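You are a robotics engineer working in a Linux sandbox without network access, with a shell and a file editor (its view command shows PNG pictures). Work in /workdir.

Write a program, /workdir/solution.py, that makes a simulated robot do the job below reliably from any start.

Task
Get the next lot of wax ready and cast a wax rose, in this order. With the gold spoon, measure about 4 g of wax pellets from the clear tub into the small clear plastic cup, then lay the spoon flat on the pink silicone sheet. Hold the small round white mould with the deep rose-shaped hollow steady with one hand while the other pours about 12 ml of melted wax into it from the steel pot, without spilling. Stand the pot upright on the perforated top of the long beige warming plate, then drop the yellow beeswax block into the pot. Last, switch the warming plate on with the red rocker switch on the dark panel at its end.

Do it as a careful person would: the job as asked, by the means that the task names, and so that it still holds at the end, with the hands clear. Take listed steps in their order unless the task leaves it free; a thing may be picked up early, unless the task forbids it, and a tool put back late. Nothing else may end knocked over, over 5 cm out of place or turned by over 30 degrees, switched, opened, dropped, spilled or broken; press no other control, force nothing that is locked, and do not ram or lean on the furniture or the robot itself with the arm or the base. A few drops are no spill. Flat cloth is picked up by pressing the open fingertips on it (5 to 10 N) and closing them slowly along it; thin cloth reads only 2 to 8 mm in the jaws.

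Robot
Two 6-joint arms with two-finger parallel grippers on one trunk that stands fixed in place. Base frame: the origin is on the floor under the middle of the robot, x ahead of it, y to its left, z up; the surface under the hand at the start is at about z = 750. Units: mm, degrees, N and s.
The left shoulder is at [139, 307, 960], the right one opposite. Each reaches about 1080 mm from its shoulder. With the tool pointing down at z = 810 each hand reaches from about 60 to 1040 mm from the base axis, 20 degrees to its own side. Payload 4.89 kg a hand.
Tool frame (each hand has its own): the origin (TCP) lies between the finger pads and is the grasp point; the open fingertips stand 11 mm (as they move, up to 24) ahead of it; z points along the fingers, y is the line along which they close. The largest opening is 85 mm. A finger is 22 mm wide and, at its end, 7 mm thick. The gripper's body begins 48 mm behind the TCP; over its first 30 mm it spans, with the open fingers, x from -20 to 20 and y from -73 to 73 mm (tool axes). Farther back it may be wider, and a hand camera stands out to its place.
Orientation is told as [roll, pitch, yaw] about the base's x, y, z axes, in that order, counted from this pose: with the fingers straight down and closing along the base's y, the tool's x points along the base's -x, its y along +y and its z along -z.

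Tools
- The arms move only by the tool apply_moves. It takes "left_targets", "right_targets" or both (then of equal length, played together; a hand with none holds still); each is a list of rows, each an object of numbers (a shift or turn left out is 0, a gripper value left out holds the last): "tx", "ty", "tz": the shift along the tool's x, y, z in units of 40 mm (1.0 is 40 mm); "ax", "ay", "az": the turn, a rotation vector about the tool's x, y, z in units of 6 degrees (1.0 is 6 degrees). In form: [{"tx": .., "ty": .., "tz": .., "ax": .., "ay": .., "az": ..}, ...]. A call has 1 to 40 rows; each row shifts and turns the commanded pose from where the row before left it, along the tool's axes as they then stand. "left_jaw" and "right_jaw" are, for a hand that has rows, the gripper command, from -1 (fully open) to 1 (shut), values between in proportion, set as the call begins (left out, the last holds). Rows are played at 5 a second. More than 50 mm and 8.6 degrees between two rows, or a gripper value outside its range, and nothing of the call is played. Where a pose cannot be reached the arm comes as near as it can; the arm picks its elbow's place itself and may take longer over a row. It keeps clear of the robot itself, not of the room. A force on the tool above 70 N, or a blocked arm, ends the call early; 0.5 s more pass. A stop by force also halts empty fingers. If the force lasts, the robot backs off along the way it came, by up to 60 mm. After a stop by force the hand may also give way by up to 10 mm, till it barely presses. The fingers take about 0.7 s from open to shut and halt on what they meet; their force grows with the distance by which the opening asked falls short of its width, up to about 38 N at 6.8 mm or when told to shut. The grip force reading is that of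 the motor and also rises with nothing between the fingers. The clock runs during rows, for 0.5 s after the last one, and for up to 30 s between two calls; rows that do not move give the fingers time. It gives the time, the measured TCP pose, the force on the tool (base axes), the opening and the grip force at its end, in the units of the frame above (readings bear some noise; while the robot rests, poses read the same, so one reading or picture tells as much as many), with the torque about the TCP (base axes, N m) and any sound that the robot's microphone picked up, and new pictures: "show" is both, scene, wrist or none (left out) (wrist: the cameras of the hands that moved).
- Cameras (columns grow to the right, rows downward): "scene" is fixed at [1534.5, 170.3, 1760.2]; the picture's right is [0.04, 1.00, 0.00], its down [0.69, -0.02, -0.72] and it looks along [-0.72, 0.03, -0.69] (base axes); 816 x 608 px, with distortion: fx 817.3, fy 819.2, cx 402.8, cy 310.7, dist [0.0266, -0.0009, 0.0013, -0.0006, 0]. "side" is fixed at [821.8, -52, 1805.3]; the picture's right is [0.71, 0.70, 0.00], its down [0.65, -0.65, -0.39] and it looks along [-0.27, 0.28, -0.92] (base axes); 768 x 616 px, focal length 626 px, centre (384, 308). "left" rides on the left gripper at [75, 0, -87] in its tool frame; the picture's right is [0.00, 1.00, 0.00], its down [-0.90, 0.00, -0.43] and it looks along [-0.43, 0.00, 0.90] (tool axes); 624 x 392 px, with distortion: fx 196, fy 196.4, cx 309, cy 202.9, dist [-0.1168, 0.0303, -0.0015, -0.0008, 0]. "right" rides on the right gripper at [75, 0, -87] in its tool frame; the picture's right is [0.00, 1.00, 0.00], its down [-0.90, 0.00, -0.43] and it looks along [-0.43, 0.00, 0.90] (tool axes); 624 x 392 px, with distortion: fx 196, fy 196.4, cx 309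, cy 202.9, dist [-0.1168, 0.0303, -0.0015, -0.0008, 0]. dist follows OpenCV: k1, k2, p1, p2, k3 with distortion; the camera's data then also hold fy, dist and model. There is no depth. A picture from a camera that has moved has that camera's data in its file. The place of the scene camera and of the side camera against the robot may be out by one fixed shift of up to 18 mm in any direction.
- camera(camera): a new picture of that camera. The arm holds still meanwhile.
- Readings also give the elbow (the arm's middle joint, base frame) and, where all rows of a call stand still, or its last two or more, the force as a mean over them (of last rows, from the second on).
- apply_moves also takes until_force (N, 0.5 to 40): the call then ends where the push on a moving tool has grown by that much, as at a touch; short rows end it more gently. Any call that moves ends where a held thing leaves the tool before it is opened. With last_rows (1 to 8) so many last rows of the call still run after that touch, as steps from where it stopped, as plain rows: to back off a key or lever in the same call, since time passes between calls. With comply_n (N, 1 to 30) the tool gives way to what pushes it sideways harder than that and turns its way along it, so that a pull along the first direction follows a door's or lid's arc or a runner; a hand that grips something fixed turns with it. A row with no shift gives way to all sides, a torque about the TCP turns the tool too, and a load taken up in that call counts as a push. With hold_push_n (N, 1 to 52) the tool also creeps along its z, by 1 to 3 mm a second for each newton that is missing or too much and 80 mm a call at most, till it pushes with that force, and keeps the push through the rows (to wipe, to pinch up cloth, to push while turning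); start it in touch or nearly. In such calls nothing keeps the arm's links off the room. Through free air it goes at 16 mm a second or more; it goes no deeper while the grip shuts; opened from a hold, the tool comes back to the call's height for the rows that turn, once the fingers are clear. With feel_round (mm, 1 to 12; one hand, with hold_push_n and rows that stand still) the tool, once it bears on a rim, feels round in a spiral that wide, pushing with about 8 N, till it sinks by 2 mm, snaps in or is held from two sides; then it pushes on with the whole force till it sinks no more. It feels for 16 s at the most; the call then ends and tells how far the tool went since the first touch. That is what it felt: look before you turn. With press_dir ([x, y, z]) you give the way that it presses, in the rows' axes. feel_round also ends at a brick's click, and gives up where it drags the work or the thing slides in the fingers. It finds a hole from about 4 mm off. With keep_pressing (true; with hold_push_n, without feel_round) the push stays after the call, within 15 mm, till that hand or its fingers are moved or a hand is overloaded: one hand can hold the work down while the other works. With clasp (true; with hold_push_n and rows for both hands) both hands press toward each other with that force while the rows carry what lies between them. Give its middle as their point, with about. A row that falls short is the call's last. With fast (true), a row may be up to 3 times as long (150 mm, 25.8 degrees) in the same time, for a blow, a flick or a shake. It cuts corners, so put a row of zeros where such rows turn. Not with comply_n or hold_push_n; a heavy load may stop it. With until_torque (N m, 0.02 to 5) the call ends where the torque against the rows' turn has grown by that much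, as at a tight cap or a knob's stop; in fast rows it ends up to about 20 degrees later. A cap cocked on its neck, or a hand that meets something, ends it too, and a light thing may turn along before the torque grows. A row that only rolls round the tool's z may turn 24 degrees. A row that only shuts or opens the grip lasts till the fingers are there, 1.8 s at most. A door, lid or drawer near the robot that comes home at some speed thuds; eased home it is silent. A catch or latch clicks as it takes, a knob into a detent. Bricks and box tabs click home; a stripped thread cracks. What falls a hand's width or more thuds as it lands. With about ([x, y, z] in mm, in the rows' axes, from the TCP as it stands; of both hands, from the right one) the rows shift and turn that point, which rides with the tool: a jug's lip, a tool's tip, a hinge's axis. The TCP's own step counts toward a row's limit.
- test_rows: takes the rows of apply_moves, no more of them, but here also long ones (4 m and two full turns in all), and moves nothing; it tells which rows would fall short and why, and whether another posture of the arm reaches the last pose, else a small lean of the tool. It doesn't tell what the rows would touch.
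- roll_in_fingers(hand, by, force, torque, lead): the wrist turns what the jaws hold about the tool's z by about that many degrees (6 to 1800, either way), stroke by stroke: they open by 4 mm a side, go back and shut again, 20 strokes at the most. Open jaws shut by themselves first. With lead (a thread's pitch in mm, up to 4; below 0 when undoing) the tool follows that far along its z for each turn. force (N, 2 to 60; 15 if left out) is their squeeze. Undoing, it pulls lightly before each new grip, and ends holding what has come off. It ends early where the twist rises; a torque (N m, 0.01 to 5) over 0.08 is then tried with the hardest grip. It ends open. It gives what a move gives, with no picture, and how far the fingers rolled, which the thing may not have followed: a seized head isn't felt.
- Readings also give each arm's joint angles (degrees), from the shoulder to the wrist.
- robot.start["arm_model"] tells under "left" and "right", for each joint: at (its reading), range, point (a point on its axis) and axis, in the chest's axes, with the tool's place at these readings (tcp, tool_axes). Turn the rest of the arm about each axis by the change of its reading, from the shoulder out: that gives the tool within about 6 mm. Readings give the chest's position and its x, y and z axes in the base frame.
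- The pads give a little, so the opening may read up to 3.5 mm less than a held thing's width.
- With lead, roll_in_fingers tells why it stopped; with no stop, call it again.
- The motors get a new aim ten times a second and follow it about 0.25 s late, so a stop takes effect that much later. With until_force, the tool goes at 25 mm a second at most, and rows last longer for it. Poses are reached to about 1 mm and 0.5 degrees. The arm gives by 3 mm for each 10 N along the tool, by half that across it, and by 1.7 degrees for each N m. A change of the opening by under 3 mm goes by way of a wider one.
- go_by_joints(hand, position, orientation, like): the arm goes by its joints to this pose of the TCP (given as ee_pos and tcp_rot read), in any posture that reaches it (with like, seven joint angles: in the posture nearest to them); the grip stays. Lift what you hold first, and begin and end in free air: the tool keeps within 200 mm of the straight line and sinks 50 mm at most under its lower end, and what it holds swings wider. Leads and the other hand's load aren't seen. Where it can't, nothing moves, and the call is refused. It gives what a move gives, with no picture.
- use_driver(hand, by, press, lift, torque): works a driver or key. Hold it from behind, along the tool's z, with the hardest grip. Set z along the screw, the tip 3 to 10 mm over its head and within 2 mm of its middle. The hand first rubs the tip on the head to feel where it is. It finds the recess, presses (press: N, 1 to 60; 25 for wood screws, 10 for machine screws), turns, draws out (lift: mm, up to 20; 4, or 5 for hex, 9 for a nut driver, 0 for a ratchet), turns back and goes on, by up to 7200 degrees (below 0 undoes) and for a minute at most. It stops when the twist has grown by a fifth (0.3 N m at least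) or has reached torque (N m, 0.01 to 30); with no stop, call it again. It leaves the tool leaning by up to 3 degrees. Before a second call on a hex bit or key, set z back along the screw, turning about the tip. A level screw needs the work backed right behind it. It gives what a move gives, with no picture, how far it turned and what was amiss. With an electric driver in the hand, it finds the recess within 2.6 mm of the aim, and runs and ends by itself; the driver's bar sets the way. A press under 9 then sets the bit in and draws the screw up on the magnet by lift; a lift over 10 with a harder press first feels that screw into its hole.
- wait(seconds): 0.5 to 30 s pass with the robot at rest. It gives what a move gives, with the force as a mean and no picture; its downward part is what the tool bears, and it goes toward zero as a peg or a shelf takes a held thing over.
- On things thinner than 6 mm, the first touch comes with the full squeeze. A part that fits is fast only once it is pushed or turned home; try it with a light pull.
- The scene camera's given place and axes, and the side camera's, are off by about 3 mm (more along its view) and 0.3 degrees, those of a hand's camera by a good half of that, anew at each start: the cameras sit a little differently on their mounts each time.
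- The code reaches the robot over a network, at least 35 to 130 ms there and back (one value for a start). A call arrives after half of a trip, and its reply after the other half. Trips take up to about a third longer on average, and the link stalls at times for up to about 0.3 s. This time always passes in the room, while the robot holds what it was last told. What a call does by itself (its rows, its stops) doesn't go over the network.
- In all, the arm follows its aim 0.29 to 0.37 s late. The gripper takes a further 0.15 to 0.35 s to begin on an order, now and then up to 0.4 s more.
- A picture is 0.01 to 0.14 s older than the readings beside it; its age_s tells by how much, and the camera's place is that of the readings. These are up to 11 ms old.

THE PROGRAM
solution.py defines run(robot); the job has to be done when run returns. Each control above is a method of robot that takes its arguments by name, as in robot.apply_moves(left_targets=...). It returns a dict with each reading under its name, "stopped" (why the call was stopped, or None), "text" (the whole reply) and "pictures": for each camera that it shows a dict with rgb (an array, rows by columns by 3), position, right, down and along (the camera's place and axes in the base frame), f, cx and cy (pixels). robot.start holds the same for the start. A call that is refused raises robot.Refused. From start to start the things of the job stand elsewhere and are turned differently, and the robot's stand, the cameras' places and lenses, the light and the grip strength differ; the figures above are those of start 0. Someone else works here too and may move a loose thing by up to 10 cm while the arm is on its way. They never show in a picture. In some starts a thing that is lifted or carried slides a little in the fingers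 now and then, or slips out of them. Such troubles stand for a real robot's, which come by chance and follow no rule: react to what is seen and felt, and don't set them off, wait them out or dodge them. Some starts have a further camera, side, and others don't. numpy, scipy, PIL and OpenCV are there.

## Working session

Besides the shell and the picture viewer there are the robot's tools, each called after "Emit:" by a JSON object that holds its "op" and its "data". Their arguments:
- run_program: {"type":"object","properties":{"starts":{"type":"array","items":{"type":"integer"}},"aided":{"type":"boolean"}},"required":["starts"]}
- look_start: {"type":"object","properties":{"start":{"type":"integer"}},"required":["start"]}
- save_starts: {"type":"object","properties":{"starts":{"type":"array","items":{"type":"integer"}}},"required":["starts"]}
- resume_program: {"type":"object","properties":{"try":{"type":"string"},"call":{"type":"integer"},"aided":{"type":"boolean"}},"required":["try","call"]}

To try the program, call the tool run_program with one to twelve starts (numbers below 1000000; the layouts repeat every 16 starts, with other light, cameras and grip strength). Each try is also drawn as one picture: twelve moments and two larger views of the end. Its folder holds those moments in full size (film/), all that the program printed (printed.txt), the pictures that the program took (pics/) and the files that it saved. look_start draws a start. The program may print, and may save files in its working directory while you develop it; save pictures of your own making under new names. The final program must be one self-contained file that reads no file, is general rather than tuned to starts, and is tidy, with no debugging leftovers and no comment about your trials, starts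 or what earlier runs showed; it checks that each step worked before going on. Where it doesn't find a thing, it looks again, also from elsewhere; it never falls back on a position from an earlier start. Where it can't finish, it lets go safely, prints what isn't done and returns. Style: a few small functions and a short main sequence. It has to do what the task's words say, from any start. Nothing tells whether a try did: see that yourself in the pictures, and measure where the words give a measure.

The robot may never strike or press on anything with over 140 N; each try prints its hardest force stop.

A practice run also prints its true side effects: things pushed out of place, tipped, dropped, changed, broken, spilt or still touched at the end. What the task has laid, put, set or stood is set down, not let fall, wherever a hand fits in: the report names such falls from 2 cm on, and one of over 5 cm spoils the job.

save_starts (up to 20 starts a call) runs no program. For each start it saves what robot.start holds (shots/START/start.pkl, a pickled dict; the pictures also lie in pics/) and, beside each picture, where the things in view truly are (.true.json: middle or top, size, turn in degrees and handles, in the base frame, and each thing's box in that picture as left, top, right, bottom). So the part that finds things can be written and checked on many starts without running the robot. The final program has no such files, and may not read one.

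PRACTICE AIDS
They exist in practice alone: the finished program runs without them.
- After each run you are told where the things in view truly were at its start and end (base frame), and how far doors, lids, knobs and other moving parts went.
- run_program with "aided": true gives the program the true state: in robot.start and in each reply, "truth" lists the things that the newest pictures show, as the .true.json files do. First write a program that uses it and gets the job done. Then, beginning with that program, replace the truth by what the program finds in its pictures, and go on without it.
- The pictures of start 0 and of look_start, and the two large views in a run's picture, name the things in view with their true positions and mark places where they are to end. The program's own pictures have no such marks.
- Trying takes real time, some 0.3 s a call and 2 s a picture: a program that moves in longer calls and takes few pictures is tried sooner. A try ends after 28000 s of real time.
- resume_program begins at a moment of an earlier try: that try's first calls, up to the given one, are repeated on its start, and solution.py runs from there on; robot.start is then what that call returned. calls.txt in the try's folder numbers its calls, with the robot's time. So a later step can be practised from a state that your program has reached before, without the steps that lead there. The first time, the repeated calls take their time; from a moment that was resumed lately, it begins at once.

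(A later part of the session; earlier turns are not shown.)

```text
truly, parts that move: red warming plate switch turns from -10 (shut) to 10 (open) degrees: -10 at the start, -10 to 10 on the way, 10 at the end; fan button slides from 0 (shut) to 2 (open) mm: -0 at the start, -0 to -0 on the way, -0 at the end; dial turns from 0 (shut) to 355 (open) degrees: 0 at the start, 0 to 0 on the way, 0 at the end; ring clamp screw turns from 0 (shut) to 360 (open) degrees: 0 at the start, 0 to 0 on the way, 0 at the end; microscope carriage slides from 0 (shut) to 85 (open) mm: 0.1 at the start, 0.1 to 0.1 on the way, 0.1 at the end; sprung tweezer leaf turns from 0 (shut) to 6 (open) degrees: -0 at the start, -0 to -0 on the way, -0 at the end; fan rotor turns from 0 (shut) to 360 (open) degrees: 0 at the start, 0 to 0 on the way, 0 at the end; hot plate knob turns from 0 (shut) to 240 (open) degrees: 0 at the start, 0 to 0 on the way, 0 at the end
3.8 g of pellets are in the cup
12.9 ml of wax are in the mould

start 204: the program ran to its end; ended at 434 s after 175 calls; force stops 0; side effects: none; picture: runs/023_start204/film.png
truly, at the start (base frame, mm): gold wax spoon middle [444.0, 347.0, 753.0], turned -67.0 degrees; tub of wax pellets middle [524.0, 500.0, 785.0], turned 176.0 degrees; small weighing cup middle [607.0, 274.0, 773.0], turned 130.0 degrees; pink silicone mould sheet middle [850.0, 475.0, 754.0], turned -89.0 degrees; steel melting pot middle [495.0, -47.0, 788.0], turned -21.0 degrees; white rose mould middle [474.0, -329.0, 768.0], turned -98.0 degrees; warming plate top top [777.0, 247.0, 859.0], turned -90.0 degrees; yellow beeswax block middle [356.0, 132.0, 758.0], turned 26.0 degrees; red warming plate switch middle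 [837.0, 412.0, 781.0], turned to -10.0 degrees (shut -10.0, open 10.0); fan button middle [804.0, 41.0, 779.0], slid to -0.0 (shut 0.0, open 2.0); warming plate middle [788.0, 263.0, 804.0], turned -88.0 degrees; white wax petal middle [741.0, 621.0, 771.0], turned -73.0 degrees; blue hand fan middle [825.0, 47.0, 768.0], turned -74.0 degrees; white petal veiner middle [741.0, 621.0, 760.0], turned -73.0 degrees; warming plate cord middle [699.0, -240.0, 757.0]; fan rotor middle [873.0, 61.0, 768.0], turned to 0.0 degrees (shut 0.0, open 360.0)
truly, at the end (base frame, mm): gold wax spoon middle [851.0, 473.0, 760.0], turned -1.0 degrees; tub of wax pellets middle [524.0, 502.0, 785.0], turned 177.0 degrees; small weighing cup middle [607.0, 274.0, 773.0], turned 130.0 degrees; pink silicone mould sheet middle [850.0, 475.0, 754.0], turned -89.0 degrees; steel melting pot middle [766.0, 205.0, 897.0], turned -103.0 degrees; white rose mould middle [477.0, -331.0, 768.0], turned -97.0 degrees; warming plate top top [777.0, 247.0, 859.0], turned -90.0 degrees; yellow beeswax block middle [779.0, 246.0, 871.0], turned 31.0 degrees; red warming plate switch middle [837.0, 412.0, 781.0], turned to 10.0 degrees (shut -10.0, open 10.0); warming plate minus key middle [727.0, 407.0, 781.0], slid to -0.0 (shut 0.0, open 2.0); warming plate plus key middle [752.0, 408.0, 781.0], slid to -0.0 (shut 0.0, open 2.0); warming plate plug middle [773.0, -558.0, 807.0], turned -90.0 degrees; dial middle [800.0, -390.0, 798.0], turned to 0.0 degrees (shut 0.0, open 355.0); warming plate cord middle [699.0, -240.0, 757.0]; warming plate middle [788.0, 263.0, 804.0], turned -88.0 degrees; kitchen timer middle [800.0, -390.0, 767.0], turned -90.0 degrees
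truly, parts that move: red warming plate switch turns from -10 (shut) to 10 (open) degrees: -10 at the start, -10 to 10 on the way, 10 at the end; fan button slides from 0 (shut) to 2 (open) mm: -0 at the start, -0 to -0 on the way, -0 at the end; fan rotor turns from 0 (shut) to 360 (open) degrees: 0 at the start, 0 to 0 on the way, 0 at the end; dial turns from 0 (shut) to 355 (open) degrees: 0 at the start, 0 to 0 on the way, 0 at the end; ring clamp screw turns from 0 (shut) to 360 (open) degrees: 0 at the start, 0 to 0 on the way, 0 at the end; microscope carriage slides from 0 (shut) to 85 (open) mm: 0.1 at the start, 0.1 to 0.1 on the way, 0.1 at the end; sprung tweezer leaf turns from 0 (shut) to 6 (open) degrees: -0 at the start, -0 to -0 on the way, -0 at the end; hot plate knob turns from 0 (shut) to 240 (open) degrees: 0 at the start, 0 to 0 on the way, 0 at the end
3.7 g of pellets are in the cup
12.0 ml of wax are in the mould

start 205: the program ran to its end; ended at 59 s after 21 calls; force stops 0; side effects: gold spoon was dropped, not set down; picture: runs/023_start205/film.png
truly, at the start (base frame, mm): gold wax spoon middle [447.0, 321.0, 753.0], turned 54.0 degrees; tub of wax pellets middle [525.0, 483.0, 785.0], turned -178.0 degrees; small weighing cup middle [576.0, 141.0, 773.0], turned 76.0 degrees; pink silicone mould sheet middle [850.0, 475.0, 754.0], turned -89.0 degrees; steel melting pot middle [505.0, -79.0, 788.0], turned -19.0 degrees; white rose mould middle [514.0, -343.0, 768.0], turned -66.0 degrees; warming plate top top [777.0, 247.0, 859.0], turned -90.0 degrees; yellow beeswax block middle [459.0, 193.0, 758.0], turned 98.0 degrees; red warming plate switch middle [837.0, 412.0, 781.0], turned to -10.0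 degrees (shut -10.0, open 10.0); warming plate minus key middle [727.0, 407.0, 781.0], slid to -0.0 (shut 0.0, open 2.0); warming plate plus key middle [752.0, 408.0, 781.0], slid to -0.0 (shut 0.0, open 2.0); white wax petal middle [741.0, 621.0, 771.0], turned -73.0 degrees; warming plate middle [788.0, 263.0, 804.0], turned -88.0 degrees; white petal veiner middle [741.0, 621.0, 760.0], turned -73.0 degrees; orange modelling tool middle [817.0, 588.0, 760.0], turned -132.0 degrees; hot plate knob middle [785.0, 688.0, 773.0], turned to 0.0 degrees (shut 0.0, open 240.0)
truly, at the end (base frame, mm): gold wax spoon middle [486.0, 374.0, 753.0], turned 46.0 degrees; tub of wax pellets middle [525.0, 483.0, 785.0], turned -178.0 degrees; small weighing cup middle [576.0, 141.0, 773.0], turned 76.0 degrees; pink silicone mould sheet middle [850.0, 475.0, 754.0], turned -89.0 degrees; steel melting pot middle [505.0, -79.0, 788.0], turned -19.0 degrees; white rose mould middle [514.0, -343.0, 768.0], turned -66.0 degrees; warming plate top top [777.0, 247.0, 859.0], turned -90.0 degrees; yellow beeswax block middle [459.0, 193.0, 758.0], turned 98.0 degrees; red warming plate switch middle [837.0, 412.0, 781.0], turned to -10.0 degrees (shut -10.0, open 10.0); warming plate minus key middle [727.0, 407.0, 781.0], slid to -0.0 (shut 0.0, open 2.0); warming plate plus key middle [752.0, 408.0, 781.0], slid to -0.0 (shut 0.0, open 2.0); warming plate plug middle [773.0, -558.0, 807.0], turned -90.0 degrees; dial middle [800.0, -390.0, 798.0], turned to 0.0 degrees (shut 0.0, open 355.0); warming plate cord middle [699.0, -240.0, 757.0]; warming plate middle [788.0, 263.0, 804.0], turned -88.0 degrees; kitchen timer middle [800.0, -390.0, 767.0], turned -90.0 degrees
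truly, parts that move: red warming plate switch turns from -10 (shut) to 10 (open) degrees: -10 at the start, -10 to -10 on the way, -10 at the end; warming plate minus key slides from 0 (shut) to 2 (open) mm: -0 at the start, -0 to -0 on the way, -0 at the end; warming plate plus key slides from 0 (shut) to 2 (open) mm: -0 at the start, -0 to -0 on the way, -0 at the end; hot plate knob turns from 0 (shut) to 240 (open) degrees: 0 at the start, 0 to 0 on the way, 0 at the end; fan button slides from 0 (shut) to 2 (open) mm: -0 at the start, -0 to -0 on the way, -0 at the end; dial turns from 0 (shut) to 355 (open) degrees: 0 at the start, 0 to 0 on the way, 0 at the end; ring clamp screw turns from 0 (shut) to 360 (open) degrees: 0 at the start, 0 to 0 on the way, 0 at the end; microscope carriage slides from 0 (shut) to 85 (open) mm: 0.1 at the start, 0.1 to 0.1 on the way, 0.1 at the end
measure_pellets: the spoon slipped out of the left hand
measure_pellets: the left hand has no room to work
measure_pellets: the left hand has no room to work
measure_pellets: the left hand has no room to work
measure_pellets: the left hand has no room to work
Not done: measure 4 g of pellets into the cup; lay the spoon on the sheet; pour 12 ml of wax into the mould; stand the pot on the plate; drop the block into the pot; switch the plate on

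start 206: the program ran to its end; ended at 488 s after 184 calls; force stops 0; side effects: none; picture: runs/023_start206/film.png
truly, at the start (base frame, mm): gold wax spoon middle [447.0, 224.0, 753.0], turned 164.0 degrees; tub of wax pellets middle [473.0, 437.0, 785.0], turned -160.0 degrees; small weighing cup middle [652.0, 90.0, 773.0], turned -159.0 degrees; pink silicone mould sheet middle [900.0, 475.0, 754.0], turned -89.0 degrees; steel melting pot middle [479.0, -221.0, 788.0], turned -80.0 degrees; white rose mould middle [673.0, -76.0, 768.0], turned 9.0 degrees; warming plate top top [827.0, 247.0, 859.0], turned -90.0 degrees; yellow beeswax block middle [451.0, 90.0, 758.0], turned 68.0 degrees; red warming plate switch middle [887.0, 412.0, 781.0], turned to -10.0 degrees (shut -10.0, open 10.0); warming plate cord middle [749.0, -240.0, 757.0]; warming plate middle [838.0, 263.0, 804.0], turned -88.0 degrees; white wax petal middle [791.0, 621.0, 771.0], turned -73.0 degrees; white petal veiner middle [791.0, 621.0, 760.0], turned -73.0 degrees; fan button middle [854.0, 41.0, 779.0], slid to -0.0 (shut 0.0, open 2.0); orange modelling tool middle [867.0, 588.0, 760.0], turned -132.0 degrees; dial middle [850.0, -390.0, 798.0], turned to 0.0 degrees (shut 0.0, open 355.0)
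truly, at the end (base frame, mm): gold wax spoon middle [901.0, 476.0, 760.0], turned 166.0 degrees; tub of wax pellets middle [474.0, 441.0, 785.0], turned -160.0 degrees; small weighing cup middle [652.0, 90.0, 773.0], turned -159.0 degrees; pink silicone mould sheet middle [900.0, 475.0, 754.0], turned -89.0 degrees; steel melting pot middle [801.0, 215.0, 897.0], turned -140.0 degrees; white rose mould middle [672.0, -76.0, 768.0], turned 9.0 degrees; warming plate top top [827.0, 247.0, 859.0], turned -90.0 degrees; yellow beeswax block middle [830.0, 242.0, 871.0], turned 71.0 degrees; red warming plate switch middle [887.0, 412.0, 781.0], turned to 10.0 degrees (shut -10.0, open 10.0); warming plate minus key middle [777.0, 407.0, 781.0], slid to -0.0 (shut 0.0, open 2.0); warming plate plus key middle [802.0, 408.0, 781.0], slid to -0.0 (shut 0.0, open 2.0)
truly, parts that move: red warming plate switch turns from -10 (shut) to 10 (open) degrees: -10 at the start, -10 to 10 on the way, 10 at the end; fan button slides from 0 (shut) to 2 (open) mm: -0 at the start, -0 to -0 on the way, -0 at the end; dial turns from 0 (shut) to 355 (open) degrees: 0 at the start, 0 to 0 on the way, 0 at the end; ring clamp screw turns from 0 (shut) to 360 (open) degrees: 0 at the start, 0 to 0 on the way, 0 at the end; microscope carriage slides from 0 (shut) to 85 (open) mm: 0.1 at the start, 0.1 to 0.1 on the way, 0.1 at the end; sprung tweezer leaf turns from 0 (shut) to 6 (open) degrees: -0 at the start, -0 to -0 on the way, -0 at the end; fan rotor turns from 0 (shut) to 360 (open) degrees: 0 at the start, 0 to 0 on the way, 0 at the end; hot plate knob turns from 0 (shut) to 240 (open) degrees: 0 at the start, 0 to 0 on the way, 0 at the end
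4.1 g of pellets are in the cup
11.3 ml of wax are in the mould

start 207: the program ran to its end; ended at 494 s after 203 calls; force stops 0; side effects: none; picture: runs/023_start207/film.png
truly, at the start (base frame, mm): gold wax spoon middle [575.0, 418.0, 753.0], turned -15.0 degrees; tub of wax pellets middle [564.0, 263.0, 785.0], turned 32.0 degrees; small weighing cup middle [565.0, 129.0, 773.0], turned 153.0 degrees; pink silicone mould sheet middle [850.0, 475.0, 754.0], turned -89.0 degrees; steel melting pot middle [450.0, -79.0, 788.0], turned -36.0 degrees; white rose mould middle [521.0, -325.0, 768.0], turned 20.0 degrees; warming plate top top [777.0, 247.0, 859.0], turned -90.0 degrees; yellow beeswax block middle [349.0, 138.0, 758.0], turned 41.0 degrees; red warming plate switch middle [837.0, 412.0, 781.0], turned to -10.0 degrees (shut -10.0, open 10.0); warming plate cord middle [699.0, -240.0, 757.0]; warming plate middle [788.0, 263.0, 804.0], turned -88.0 degrees; fan button middle [804.0, 41.0, 779.0], slid to -0.0 (shut 0.0, open 2.0); white wax petal middle [741.0, 621.0, 771.0], turned -73.0 degrees; white petal veiner middle [741.0, 621.0, 760.0], turned -73.0 degrees; orange modelling tool middle [817.0, 588.0, 760.0], turned -132.0 degrees; blue hand fan middle [825.0, 47.0, 768.0], turned -74.0 degrees
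truly, at the end (base frame, mm): gold wax spoon middle [849.0, 474.0, 761.0], turned 0.0 degrees; tub of wax pellets middle [566.0, 261.0, 785.0], turned 31.0 degrees; small weighing cup middle [565.0, 129.0, 773.0], turned 153.0 degrees; pink silicone mould sheet middle [850.0, 475.0, 754.0], turned -89.0 degrees; steel melting pot middle [768.0, 207.0, 897.0], turned -104.0 degrees; white rose mould middle [521.0, -325.0, 768.0], turned 20.0 degrees; warming plate top top [777.0, 247.0, 859.0], turned -90.0 degrees; yellow beeswax block middle [781.0, 247.0, 871.0], turned 47.0 degrees; red warming plate switch middle [837.0, 412.0, 781.0], turned to 10.0 degrees (shut -10.0, open 10.0); warming plate minus key middle [727.0, 407.0, 781.0], slid to -0.0 (shut 0.0, open 2.0); warming plate plus key middle [752.0, 408.0, 781.0], slid to -0.0 (shut 0.0, open 2.0); warming plate plug middle [773.0, -558.0, 807.0], turned -90.0 degrees; dial middle [800.0, -390.0, 798.0], turned to 0.0 degrees (shut 0.0, open 355.0); warming plate cord middle [699.0, -240.0, 757.0]; warming plate middle [788.0, 263.0, 804.0], turned -88.0 degrees; kitchen timer middle [800.0, -390.0, 767.0], turned -90.0 degrees
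truly, parts that move: red warming plate switch turns from -10 (shut) to 10 (open) degrees: -10 at the start, -10 to 10 on the way, 10 at the end; fan button slides from 0 (shut) to 2 (open) mm: -0 at the start, -0 to -0 on the way, -0 at the end; dial turns from 0 (shut) to 355 (open) degrees: 0 at the start, 0 to 0 on the way, 0 at the end; ring clamp screw turns from 0 (shut) to 360 (open) degrees: 0 at the start, 0 to 0 on the way, 0 at the end; microscope carriage slides from 0 (shut) to 85 (open) mm: 0.1 at the start, 0.1 to 0.1 on the way, 0.1 at the end; sprung tweezer leaf turns from 0 (shut) to 6 (open) degrees: -0 at the start, -0 to -0 on the way, -0 at the end; hot plate knob turns from 0 (shut) to 240 (open) degrees: 0 at the start, 0 to 0 on the way, 0 at the end; fan rotor turns from 0 (shut) to 360 (open) degrees: 0 at the start, 0 to 0 on the way, 0 at the end
3.9 g of pellets are in the cup
12.0 ml of wax are in the mould

start 208: the program ran to its end; ended at 458 s after 174 calls; force stops 0; side effects: none; picture: runs/023_start208/film.png
truly, at the start (base frame, mm): gold wax spoon middle [354.0, 311.0, 753.0], turned 86.0 degrees; tub of wax pellets middle [455.0, 546.0, 785.0], turned 37.0 degrees; small weighing cup middle [530.0, 136.0, 773.0], turned -88.0 degrees; pink silicone mould sheet middle [850.0, 475.0, 754.0], turned -89.0 degrees; steel melting pot middle [500.0, -90.0, 788.0], turned -90.0 degrees; white rose mould middle [623.0, -62.0, 768.0], turned 1.0 degrees; warming plate top top [777.0, 247.0, 859.0], turned -90.0 degrees; yellow beeswax block middle [490.0, 302.0, 758.0], turned 68.0 degrees; red warming plate switch middle [837.0, 412.0, 781.0], turned to -10.0 degrees (shut -10.0, open 10.0);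 fan button middle [804.0, 41.0, 779.0], slid to -0.0 (shut 0.0, open 2.0); blue hand fan middle [825.0, 47.0, 768.0], turned -74.0 degrees; warming plate cord middle [699.0, -240.0, 757.0]; warming plate middle [788.0, 263.0, 804.0], turned -88.0 degrees; warming plate minus key middle [727.0, 407.0, 781.0], slid to -0.0 (shut 0.0, open 2.0); fan rotor middle [873.0, 61.0, 768.0], turned to 0.0 degrees (shut 0.0, open 360.0); warming plate plus key middle [752.0, 408.0, 781.0], slid to -0.0 (shut 0.0, open 2.0)
truly, at the end (base frame, mm): gold wax spoon middle [850.0, 474.0, 761.0], turned 0.0 degrees; tub of wax pellets middle [455.0, 547.0, 785.0], turned 36.0 degrees; small weighing cup middle [530.0, 136.0, 773.0], turned -88.0 degrees; pink silicone mould sheet middle [850.0, 475.0, 754.0], turned -89.0 degrees; steel melting pot middle [771.0, 205.0, 897.0], turned -105.0 degrees; white rose mould middle [626.0, -63.0, 768.0], turned 3.0 degrees; warming plate top top [777.0, 247.0, 859.0], turned -90.0 degrees; yellow beeswax block middle [784.0, 245.0, 871.0], turned 59.0 degrees; red warming plate switch middle [837.0, 412.0, 781.0], turned to 10.0 degrees (shut -10.0, open 10.0); warming plate minus key middle [727.0, 407.0, 781.0], slid to -0.0 (shut 0.0, open 2.0); warming plate plus key middle [752.0, 408.0, 781.0], slid to -0.0 (shut 0.0, open 2.0); warming plate plug middle [773.0, -558.0, 807.0], turned -90.0 degrees; dial middle [800.0, -390.0, 798.0], turned to 0.0 degrees (shut 0.0, open 355.0); warming plate cord middle [699.0, -240.0, 757.0]; warming plate middle [788.0, 263.0, 804.0], turned -88.0 degrees
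truly, parts that move: red warming plate switch turns from -10 (shut) to 10 (open) degrees: -10 at the start, -10 to 10 on the way, 10 at the end; fan button slides from 0 (shut) to 2 (open) mm: -0 at the start, -0 to -0 on the way, -0 at the end; warming plate minus key slides from 0 (shut) to 2 (open) mm: -0 at the start, -0 to -0 on the way, -0 at the end; fan rotor turns from 0 (shut) to 360 (open) degrees: 0 at the start, 0 to 0 on the way, 0 at the end; warming plate plus key slides from 0 (shut) to 2 (open) mm: -0 at the start, -0 to -0 on the way, -0 at the end; dial turns from 0 (shut) to 355 (open) degrees: 0 at the start, 0 to 0 on the way, 0 at the end; ring clamp screw turns from 0 (shut) to 360 (open) degrees: 0 at the start, 0 to 0 on the way, 0 at the end; microscope carriage slides from 0 (shut) to 85 (open) mm: 0.1 at the start, 0.1 to 0.1 on the way, 0.1 at the end
3.8 g of pellets are in the cup
12.3 ml of wax are in the mould

start 209: the program ran to its end; ended at 468 s after 177 calls; force stops 0; side effects: none; picture: runs/023_start209/film.png
truly, at the start (base frame, mm): gold wax spoon middle [407.0, 460.0, 753.0], turned 149.0 degrees; tub of wax pellets middle [585.0, 543.0, 785.0], turned 124.0 degrees; small weighing cup middle [380.0, 225.0, 773.0], turned 115.0 degrees; pink silicone mould sheet middle [850.0, 475.0, 754.0], turned -89.0 degrees; steel melting pot middle [470.0, -83.0, 788.0], turned -90.0 degrees; white rose mould middle [627.0, -298.0, 768.0], turned -108.0 degrees; warming plate top top [777.0, 247.0, 859.0], turned -90.0 degrees; yellow beeswax block middle [489.0, 193.0, 758.0], turned 85.0 degrees; white wax petal middle [741.0, 621.0, 771.0], turned -73.0 degrees; white petal veiner middle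 [741.0, 621.0, 760.0], turned -73.0 degrees; hot plate knob middle [785.0, 688.0, 773.0], turned to 0.0 degrees (shut 0.0, open 240.0); orange modelling tool middle [817.0, 588.0, 760.0], turned -132.0 degrees
truly, at the end (base frame, mm): gold wax spoon middle [849.0, 475.0, 761.0], turned 2.0 degrees; tub of wax pellets middle [586.0, 549.0, 785.0], turned 122.0 degrees; small weighing cup middle [380.0, 225.0, 773.0], turned 115.0 degrees; pink silicone mould sheet middle [850.0, 475.0, 754.0], turned -89.0 degrees; steel melting pot middle [750.0, 218.0, 897.0], turned -121.0 degrees; white rose mould middle [629.0, -299.0, 768.0], turned -107.0 degrees; warming plate top top [777.0, 247.0, 859.0], turned -90.0 degrees; yellow beeswax block middle [769.0, 254.0, 871.0], turned 89.0 degrees; red warming plate switch middle [837.0, 412.0, 781.0], turned to 10.0 degrees (shut -10.0, open 10.0); warming plate minus key middle [727.0, 407.0, 781.0], slid to -0.0 (shut 0.0, open 2.0); warming plate plus key middle [752.0, 408.0, 781.0], slid to -0.0 (shut 0.0, open 2.0); warming plate plug middle [773.0, -558.0, 807.0], turned -90.0 degrees; dial middle [800.0, -390.0, 798.0], turned to 0.0 degrees (shut 0.0, open 355.0); warming plate cord middle [699.0, -240.0, 757.0]; warming plate middle [788.0, 263.0, 804.0], turned -88.0 degrees; kitchen timer middle [800.0, -390.0, 767.0], turned -90.0 degrees
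truly, parts that move: hot plate knob turns from 0 (shut) to 240 (open) degrees: 0 at the start, 0 to 0 on the way, 0 at the end; fan button slides from 0 (shut) to 2 (open) mm: -0 at the start, -0 to -0 on the way, -0 at the end; dial turns from 0 (shut) to 355 (open) degrees: 0 at the start, 0 to 0 on the way, 0 at the end; ring clamp screw turns from 0 (shut) to 360 (open) degrees: 0 at the start, 0 to 0 on the way, 0 at the end; microscope carriage slides from 0 (shut) to 85 (open) mm: 0.1 at the start, 0.1 to 0.1 on the way, 0.1 at the end; sprung tweezer leaf turns from 0 (shut) to 6 (open) degrees: -0 at the start, -0 to -0 on the way, -0 at the end; fan rotor turns from 0 (shut) to 360 (open) degrees: 0 at the start, 0 to 0 on the way, 0 at the end; red warming plate switch turns from -10 (shut) to 10 (open) degrees: -10 at the start, -10 to 10 on the way, 10 at the end
3.9 g of pellets are in the cup
12.3 ml of wax are in the mould

start 210: the program ran to its end; ended at 476 s after 188 calls; force stops 0; side effects: none; picture: runs/023_start210/film.png
truly, at the start (base frame, mm): gold wax spoon middle [467.0, 523.0, 753.0], turned 16.0 degrees; tub of wax pellets middle [468.0, 388.0, 785.0], turned -161.0 degrees; small weighing cup middle [353.0, 162.0, 773.0], turned 35.0 degrees; pink silicone mould sheet middle [799.0, 475.0, 754.0], turned -89.0 degrees; steel melting pot middle [379.0, -126.0, 788.0], turned 98.0 degrees; white rose mould middle [579.0, -167.0, 768.0], turned -179.0 degrees; warming plate top top [726.0, 248.0, 859.0], turned -90.0 degrees; yellow beeswax block middle [308.0, 317.0, 758.0], turned 10.0 degrees; fan button middle [754.0, 41.0, 779.0], slid to -0.0 (shut 0.0, open 2.0); white wax petal middle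 [691.0, 621.0, 771.0], turned -73.0 degrees; blue hand fan middle [775.0, 47.0, 768.0], turned -74.0 degrees; white petal veiner middle [691.0, 621.0, 760.0], turned -73.0 degrees; orange modelling tool middle [767.0, 589.0, 760.0], turned -132.0 degrees; warming plate middle [738.0, 263.0, 804.0], turned -88.0 degrees; hot plate knob middle [735.0, 688.0, 773.0], turned to 0.0 degrees (shut 0.0, open 240.0); fan rotor middle [823.0, 61.0, 768.0], turned to 0.0 degrees (shut 0.0, open 360.0)
truly, at the end (base frame, mm): gold wax spoon middle [801.0, 476.0, 761.0], turned 1.0 degrees; tub of wax pellets middle [470.0, 391.0, 785.0], turned -158.0 degrees; small weighing cup middle [353.0, 162.0, 773.0], turned 35.0 degrees; pink silicone mould sheet middle [800.0, 476.0, 754.0], turned -89.0 degrees; steel melting pot middle [764.0, 252.0, 897.0], turned 15.0 degrees; white rose mould middle [579.0, -167.0, 768.0], turned -179.0 degrees; warming plate top top [726.0, 248.0, 859.0], turned -90.0 degrees; yellow beeswax block middle [729.0, 244.0, 871.0], turned 17.0 degrees; red warming plate switch middle [787.0, 412.0, 781.0], turned to 10.0 degrees (shut -10.0, open 10.0); warming plate minus key middle [677.0, 407.0, 781.0], slid to -0.0 (shut 0.0, open 2.0); warming plate plus key middle [702.0, 408.0, 781.0], slid to -0.0 (shut 0.0, open 2.0); warming plate plug middle [724.0, -558.0, 807.0], turned -90.0 degrees; dial middle [750.0, -390.0, 798.0], turned to 0.0 degrees (shut 0.0, open 355.0); warming plate cord middle [649.0, -240.0, 757.0]; warming plate middle [738.0, 263.0, 804.0], turned -88.0 degrees; kitchen timer middle [750.0, -390.0, 767.0], turned -90.0 degrees
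truly, parts that move: fan button slides from 0 (shut) to 2 (open) mm: -0 at the start, -0 to -0 on the way, -0 at the end; hot plate knob turns from 0 (shut) to 240 (open) degrees: 0 at the start, 0 to 0 on the way, 0 at the end; fan rotor turns from 0 (shut) to 360 (open) degrees: 0 at the start, 0 to 0 on the way, 0 at the end; dial turns from 0 (shut) to 355 (open) degrees: 0 at the start, 0 to 0 on the way, 0 at the end; ring clamp screw turns from 0 (shut) to 360 (open) degrees: 0 at the start, 0 to 0 on the way, 0 at the end; microscope carriage slides from 0 (shut) to 85 (open) mm: 0.1 at the start, 0.1 to 0.1 on the way, 0.1 at the end; sprung tweezer leaf turns from 0 (shut) to 6 (open) degrees: -0 at the start, -0 to -0 on the way, -0 at the end; right focus knob turns from 0 (shut) to 720 (open) degrees: 1 at the start, 1 to 1 on the way, 1 at the end
4.1 g of pellets are in the cup
13.6 ml of wax are in the mould

start 211: the program ran to its end; ended at 483 s after 176 calls; force stops 0; side effects: none; picture: runs/023_start211/film.png
truly, at the start (base frame, mm): gold wax spoon middle [386.0, 268.0, 753.0], turned 47.0 degrees; tub of wax pellets middle [433.0, 557.0, 785.0], turned -58.0 degrees; small weighing cup middle [585.0, 162.0, 773.0], turned 107.0 degrees; pink silicone mould sheet middle [850.0, 525.0, 754.0], turned -89.0 degrees; steel melting pot middle [553.0, -52.0, 788.0], turned -96.0 degrees; white rose mould middle [450.0, -280.0, 768.0], turned -144.0 degrees; warming plate top top [777.0, 297.0, 859.0], turned -90.0 degrees; yellow beeswax block middle [379.0, 80.0, 758.0], turned -103.0 degrees; red warming plate switch middle [837.0, 462.0, 781.0], turned to -10.0 degrees (shut -10.0, open 10.0); white wax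 petal middle [741.0, 671.0, 771.0], turned -73.0 degrees; white petal veiner middle [741.0, 671.0, 760.0], turned -73.0 degrees; hot plate knob middle [785.0, 738.0, 773.0], turned to 0.0 degrees (shut 0.0, open 240.0); orange modelling tool middle [817.0, 638.0, 760.0], turned -132.0 degrees
truly, at the end (base frame, mm): gold wax spoon middle [848.0, 527.0, 761.0], turned 2.0 degrees; tub of wax pellets middle [434.0, 558.0, 785.0], turned -57.0 degrees; small weighing cup middle [585.0, 162.0, 773.0], turned 107.0 degrees; pink silicone mould sheet middle [850.0, 525.0, 754.0], turned -89.0 degrees; steel melting pot middle [742.0, 273.0, 897.0], turned -154.0 degrees; white rose mould middle [449.0, -279.0, 768.0], turned -143.0 degrees; warming plate top top [777.0, 297.0, 859.0], turned -90.0 degrees; yellow beeswax block middle [779.0, 289.0, 871.0], turned -110.0 degrees; red warming plate switch middle [837.0, 462.0, 781.0], turned to 10.0 degrees (shut -10.0, open 10.0); warming plate minus key middle [727.0, 457.0, 781.0], slid to -0.0 (shut 0.0, open 2.0); warming plate plug middle [773.0, -508.0, 807.0], turned -90.0 degrees; warming plate plus key middle [752.0, 458.0, 781.0], slid to -0.0 (shut 0.0, open 2.0); warming plate middle [788.0, 313.0, 804.0], turned -88.0 degrees; dial middle [800.0, -340.0, 798.0], turned to 0.0 degrees (shut 0.0, open 355.0)
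truly, parts that move: red warming plate switch turns from -10 (shut) to 10 (open) degrees: -10 at the start, -10 to 10 on the way, 10 at the end; hot plate knob turns from 0 (shut) to 240 (open) degrees: 0 at the start, 0 to 0 on the way, 0 at the end; fan button slides from 0 (shut) to 2 (open) mm: -0 at the start, -0 to -0 on the way, -0 at the end; dial turns from 0 (shut) to 355 (open) degrees: 0 at the start, 0 to 0 on the way, 0 at the end; ring clamp screw turns from 0 (shut) to 360 (open) degrees: 0 at the start, 0 to 0 on the way, 0 at the end; microscope carriage slides from 0 (shut) to 85 (open) mm: 0.1 at the start, 0.1 to 0.1 on the way, 0.1 at the end; sprung tweezer leaf turns from 0 (shut) to 6 (open) degrees: -0 at the start, -0 to -0 on the way, -0 at the end; fan rotor turns from 0 (shut) to 360 (open) degrees: 0 at the start, 0 to 0 on the way, 0 at the end
4.1 g of pellets are in the cup
12.9 ml of wax are in the mould
```

```bash
cd /workdir; ls runs/023_start205; cat runs/023_start205/printed.txt; cat runs/023_start205/calls.txt | head -80; wc -l src/*.py
```

```text
calls.txt
film
film.png
pics
printed.txt
solution.py
measure_pellets: the spoon slipped out of the left hand
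measure_pellets: the left hand has no room to work
measure_pellets: the left hand has no room to work
measure_pellets: the left hand has no room to work
measure_pellets: the left hand has no room to work
Not done: measure 4 g of pellets into the cup; lay the spoon on the sheet; pour 12 ml of wax into the mould; stand the pot on the plate; drop the block into the pot; switch the plate on
1 1.8 s apply_moves
2 2.6 s apply_moves
3 5.1 s apply_moves
4 6.0 s apply_moves
5 7.7 s apply_moves
6 8.6 s apply_moves
7 11.3 s apply_moves
8 12.2 s apply_moves
9 15.3 s apply_moves
10 16.2 s apply_moves
11 35.2 s apply_moves
12 40.3 s apply_moves
13 41.2 s apply_moves
14 43.4 s apply_moves
15 44.5 s apply_moves
16 46.4 s apply_moves
17 48.9 s apply_moves
18 51.2 s apply_moves
19 52.1 s apply_moves
20 55.1 s apply_moves
21 58.5 s apply_moves
   89 src/a_geometry.py
  134 src/b_room.py
  109 src/c_hand.py
   94 src/d_sight.py
  215 src/e_find.py
  435 src/f_steps.py
 1076 total
```

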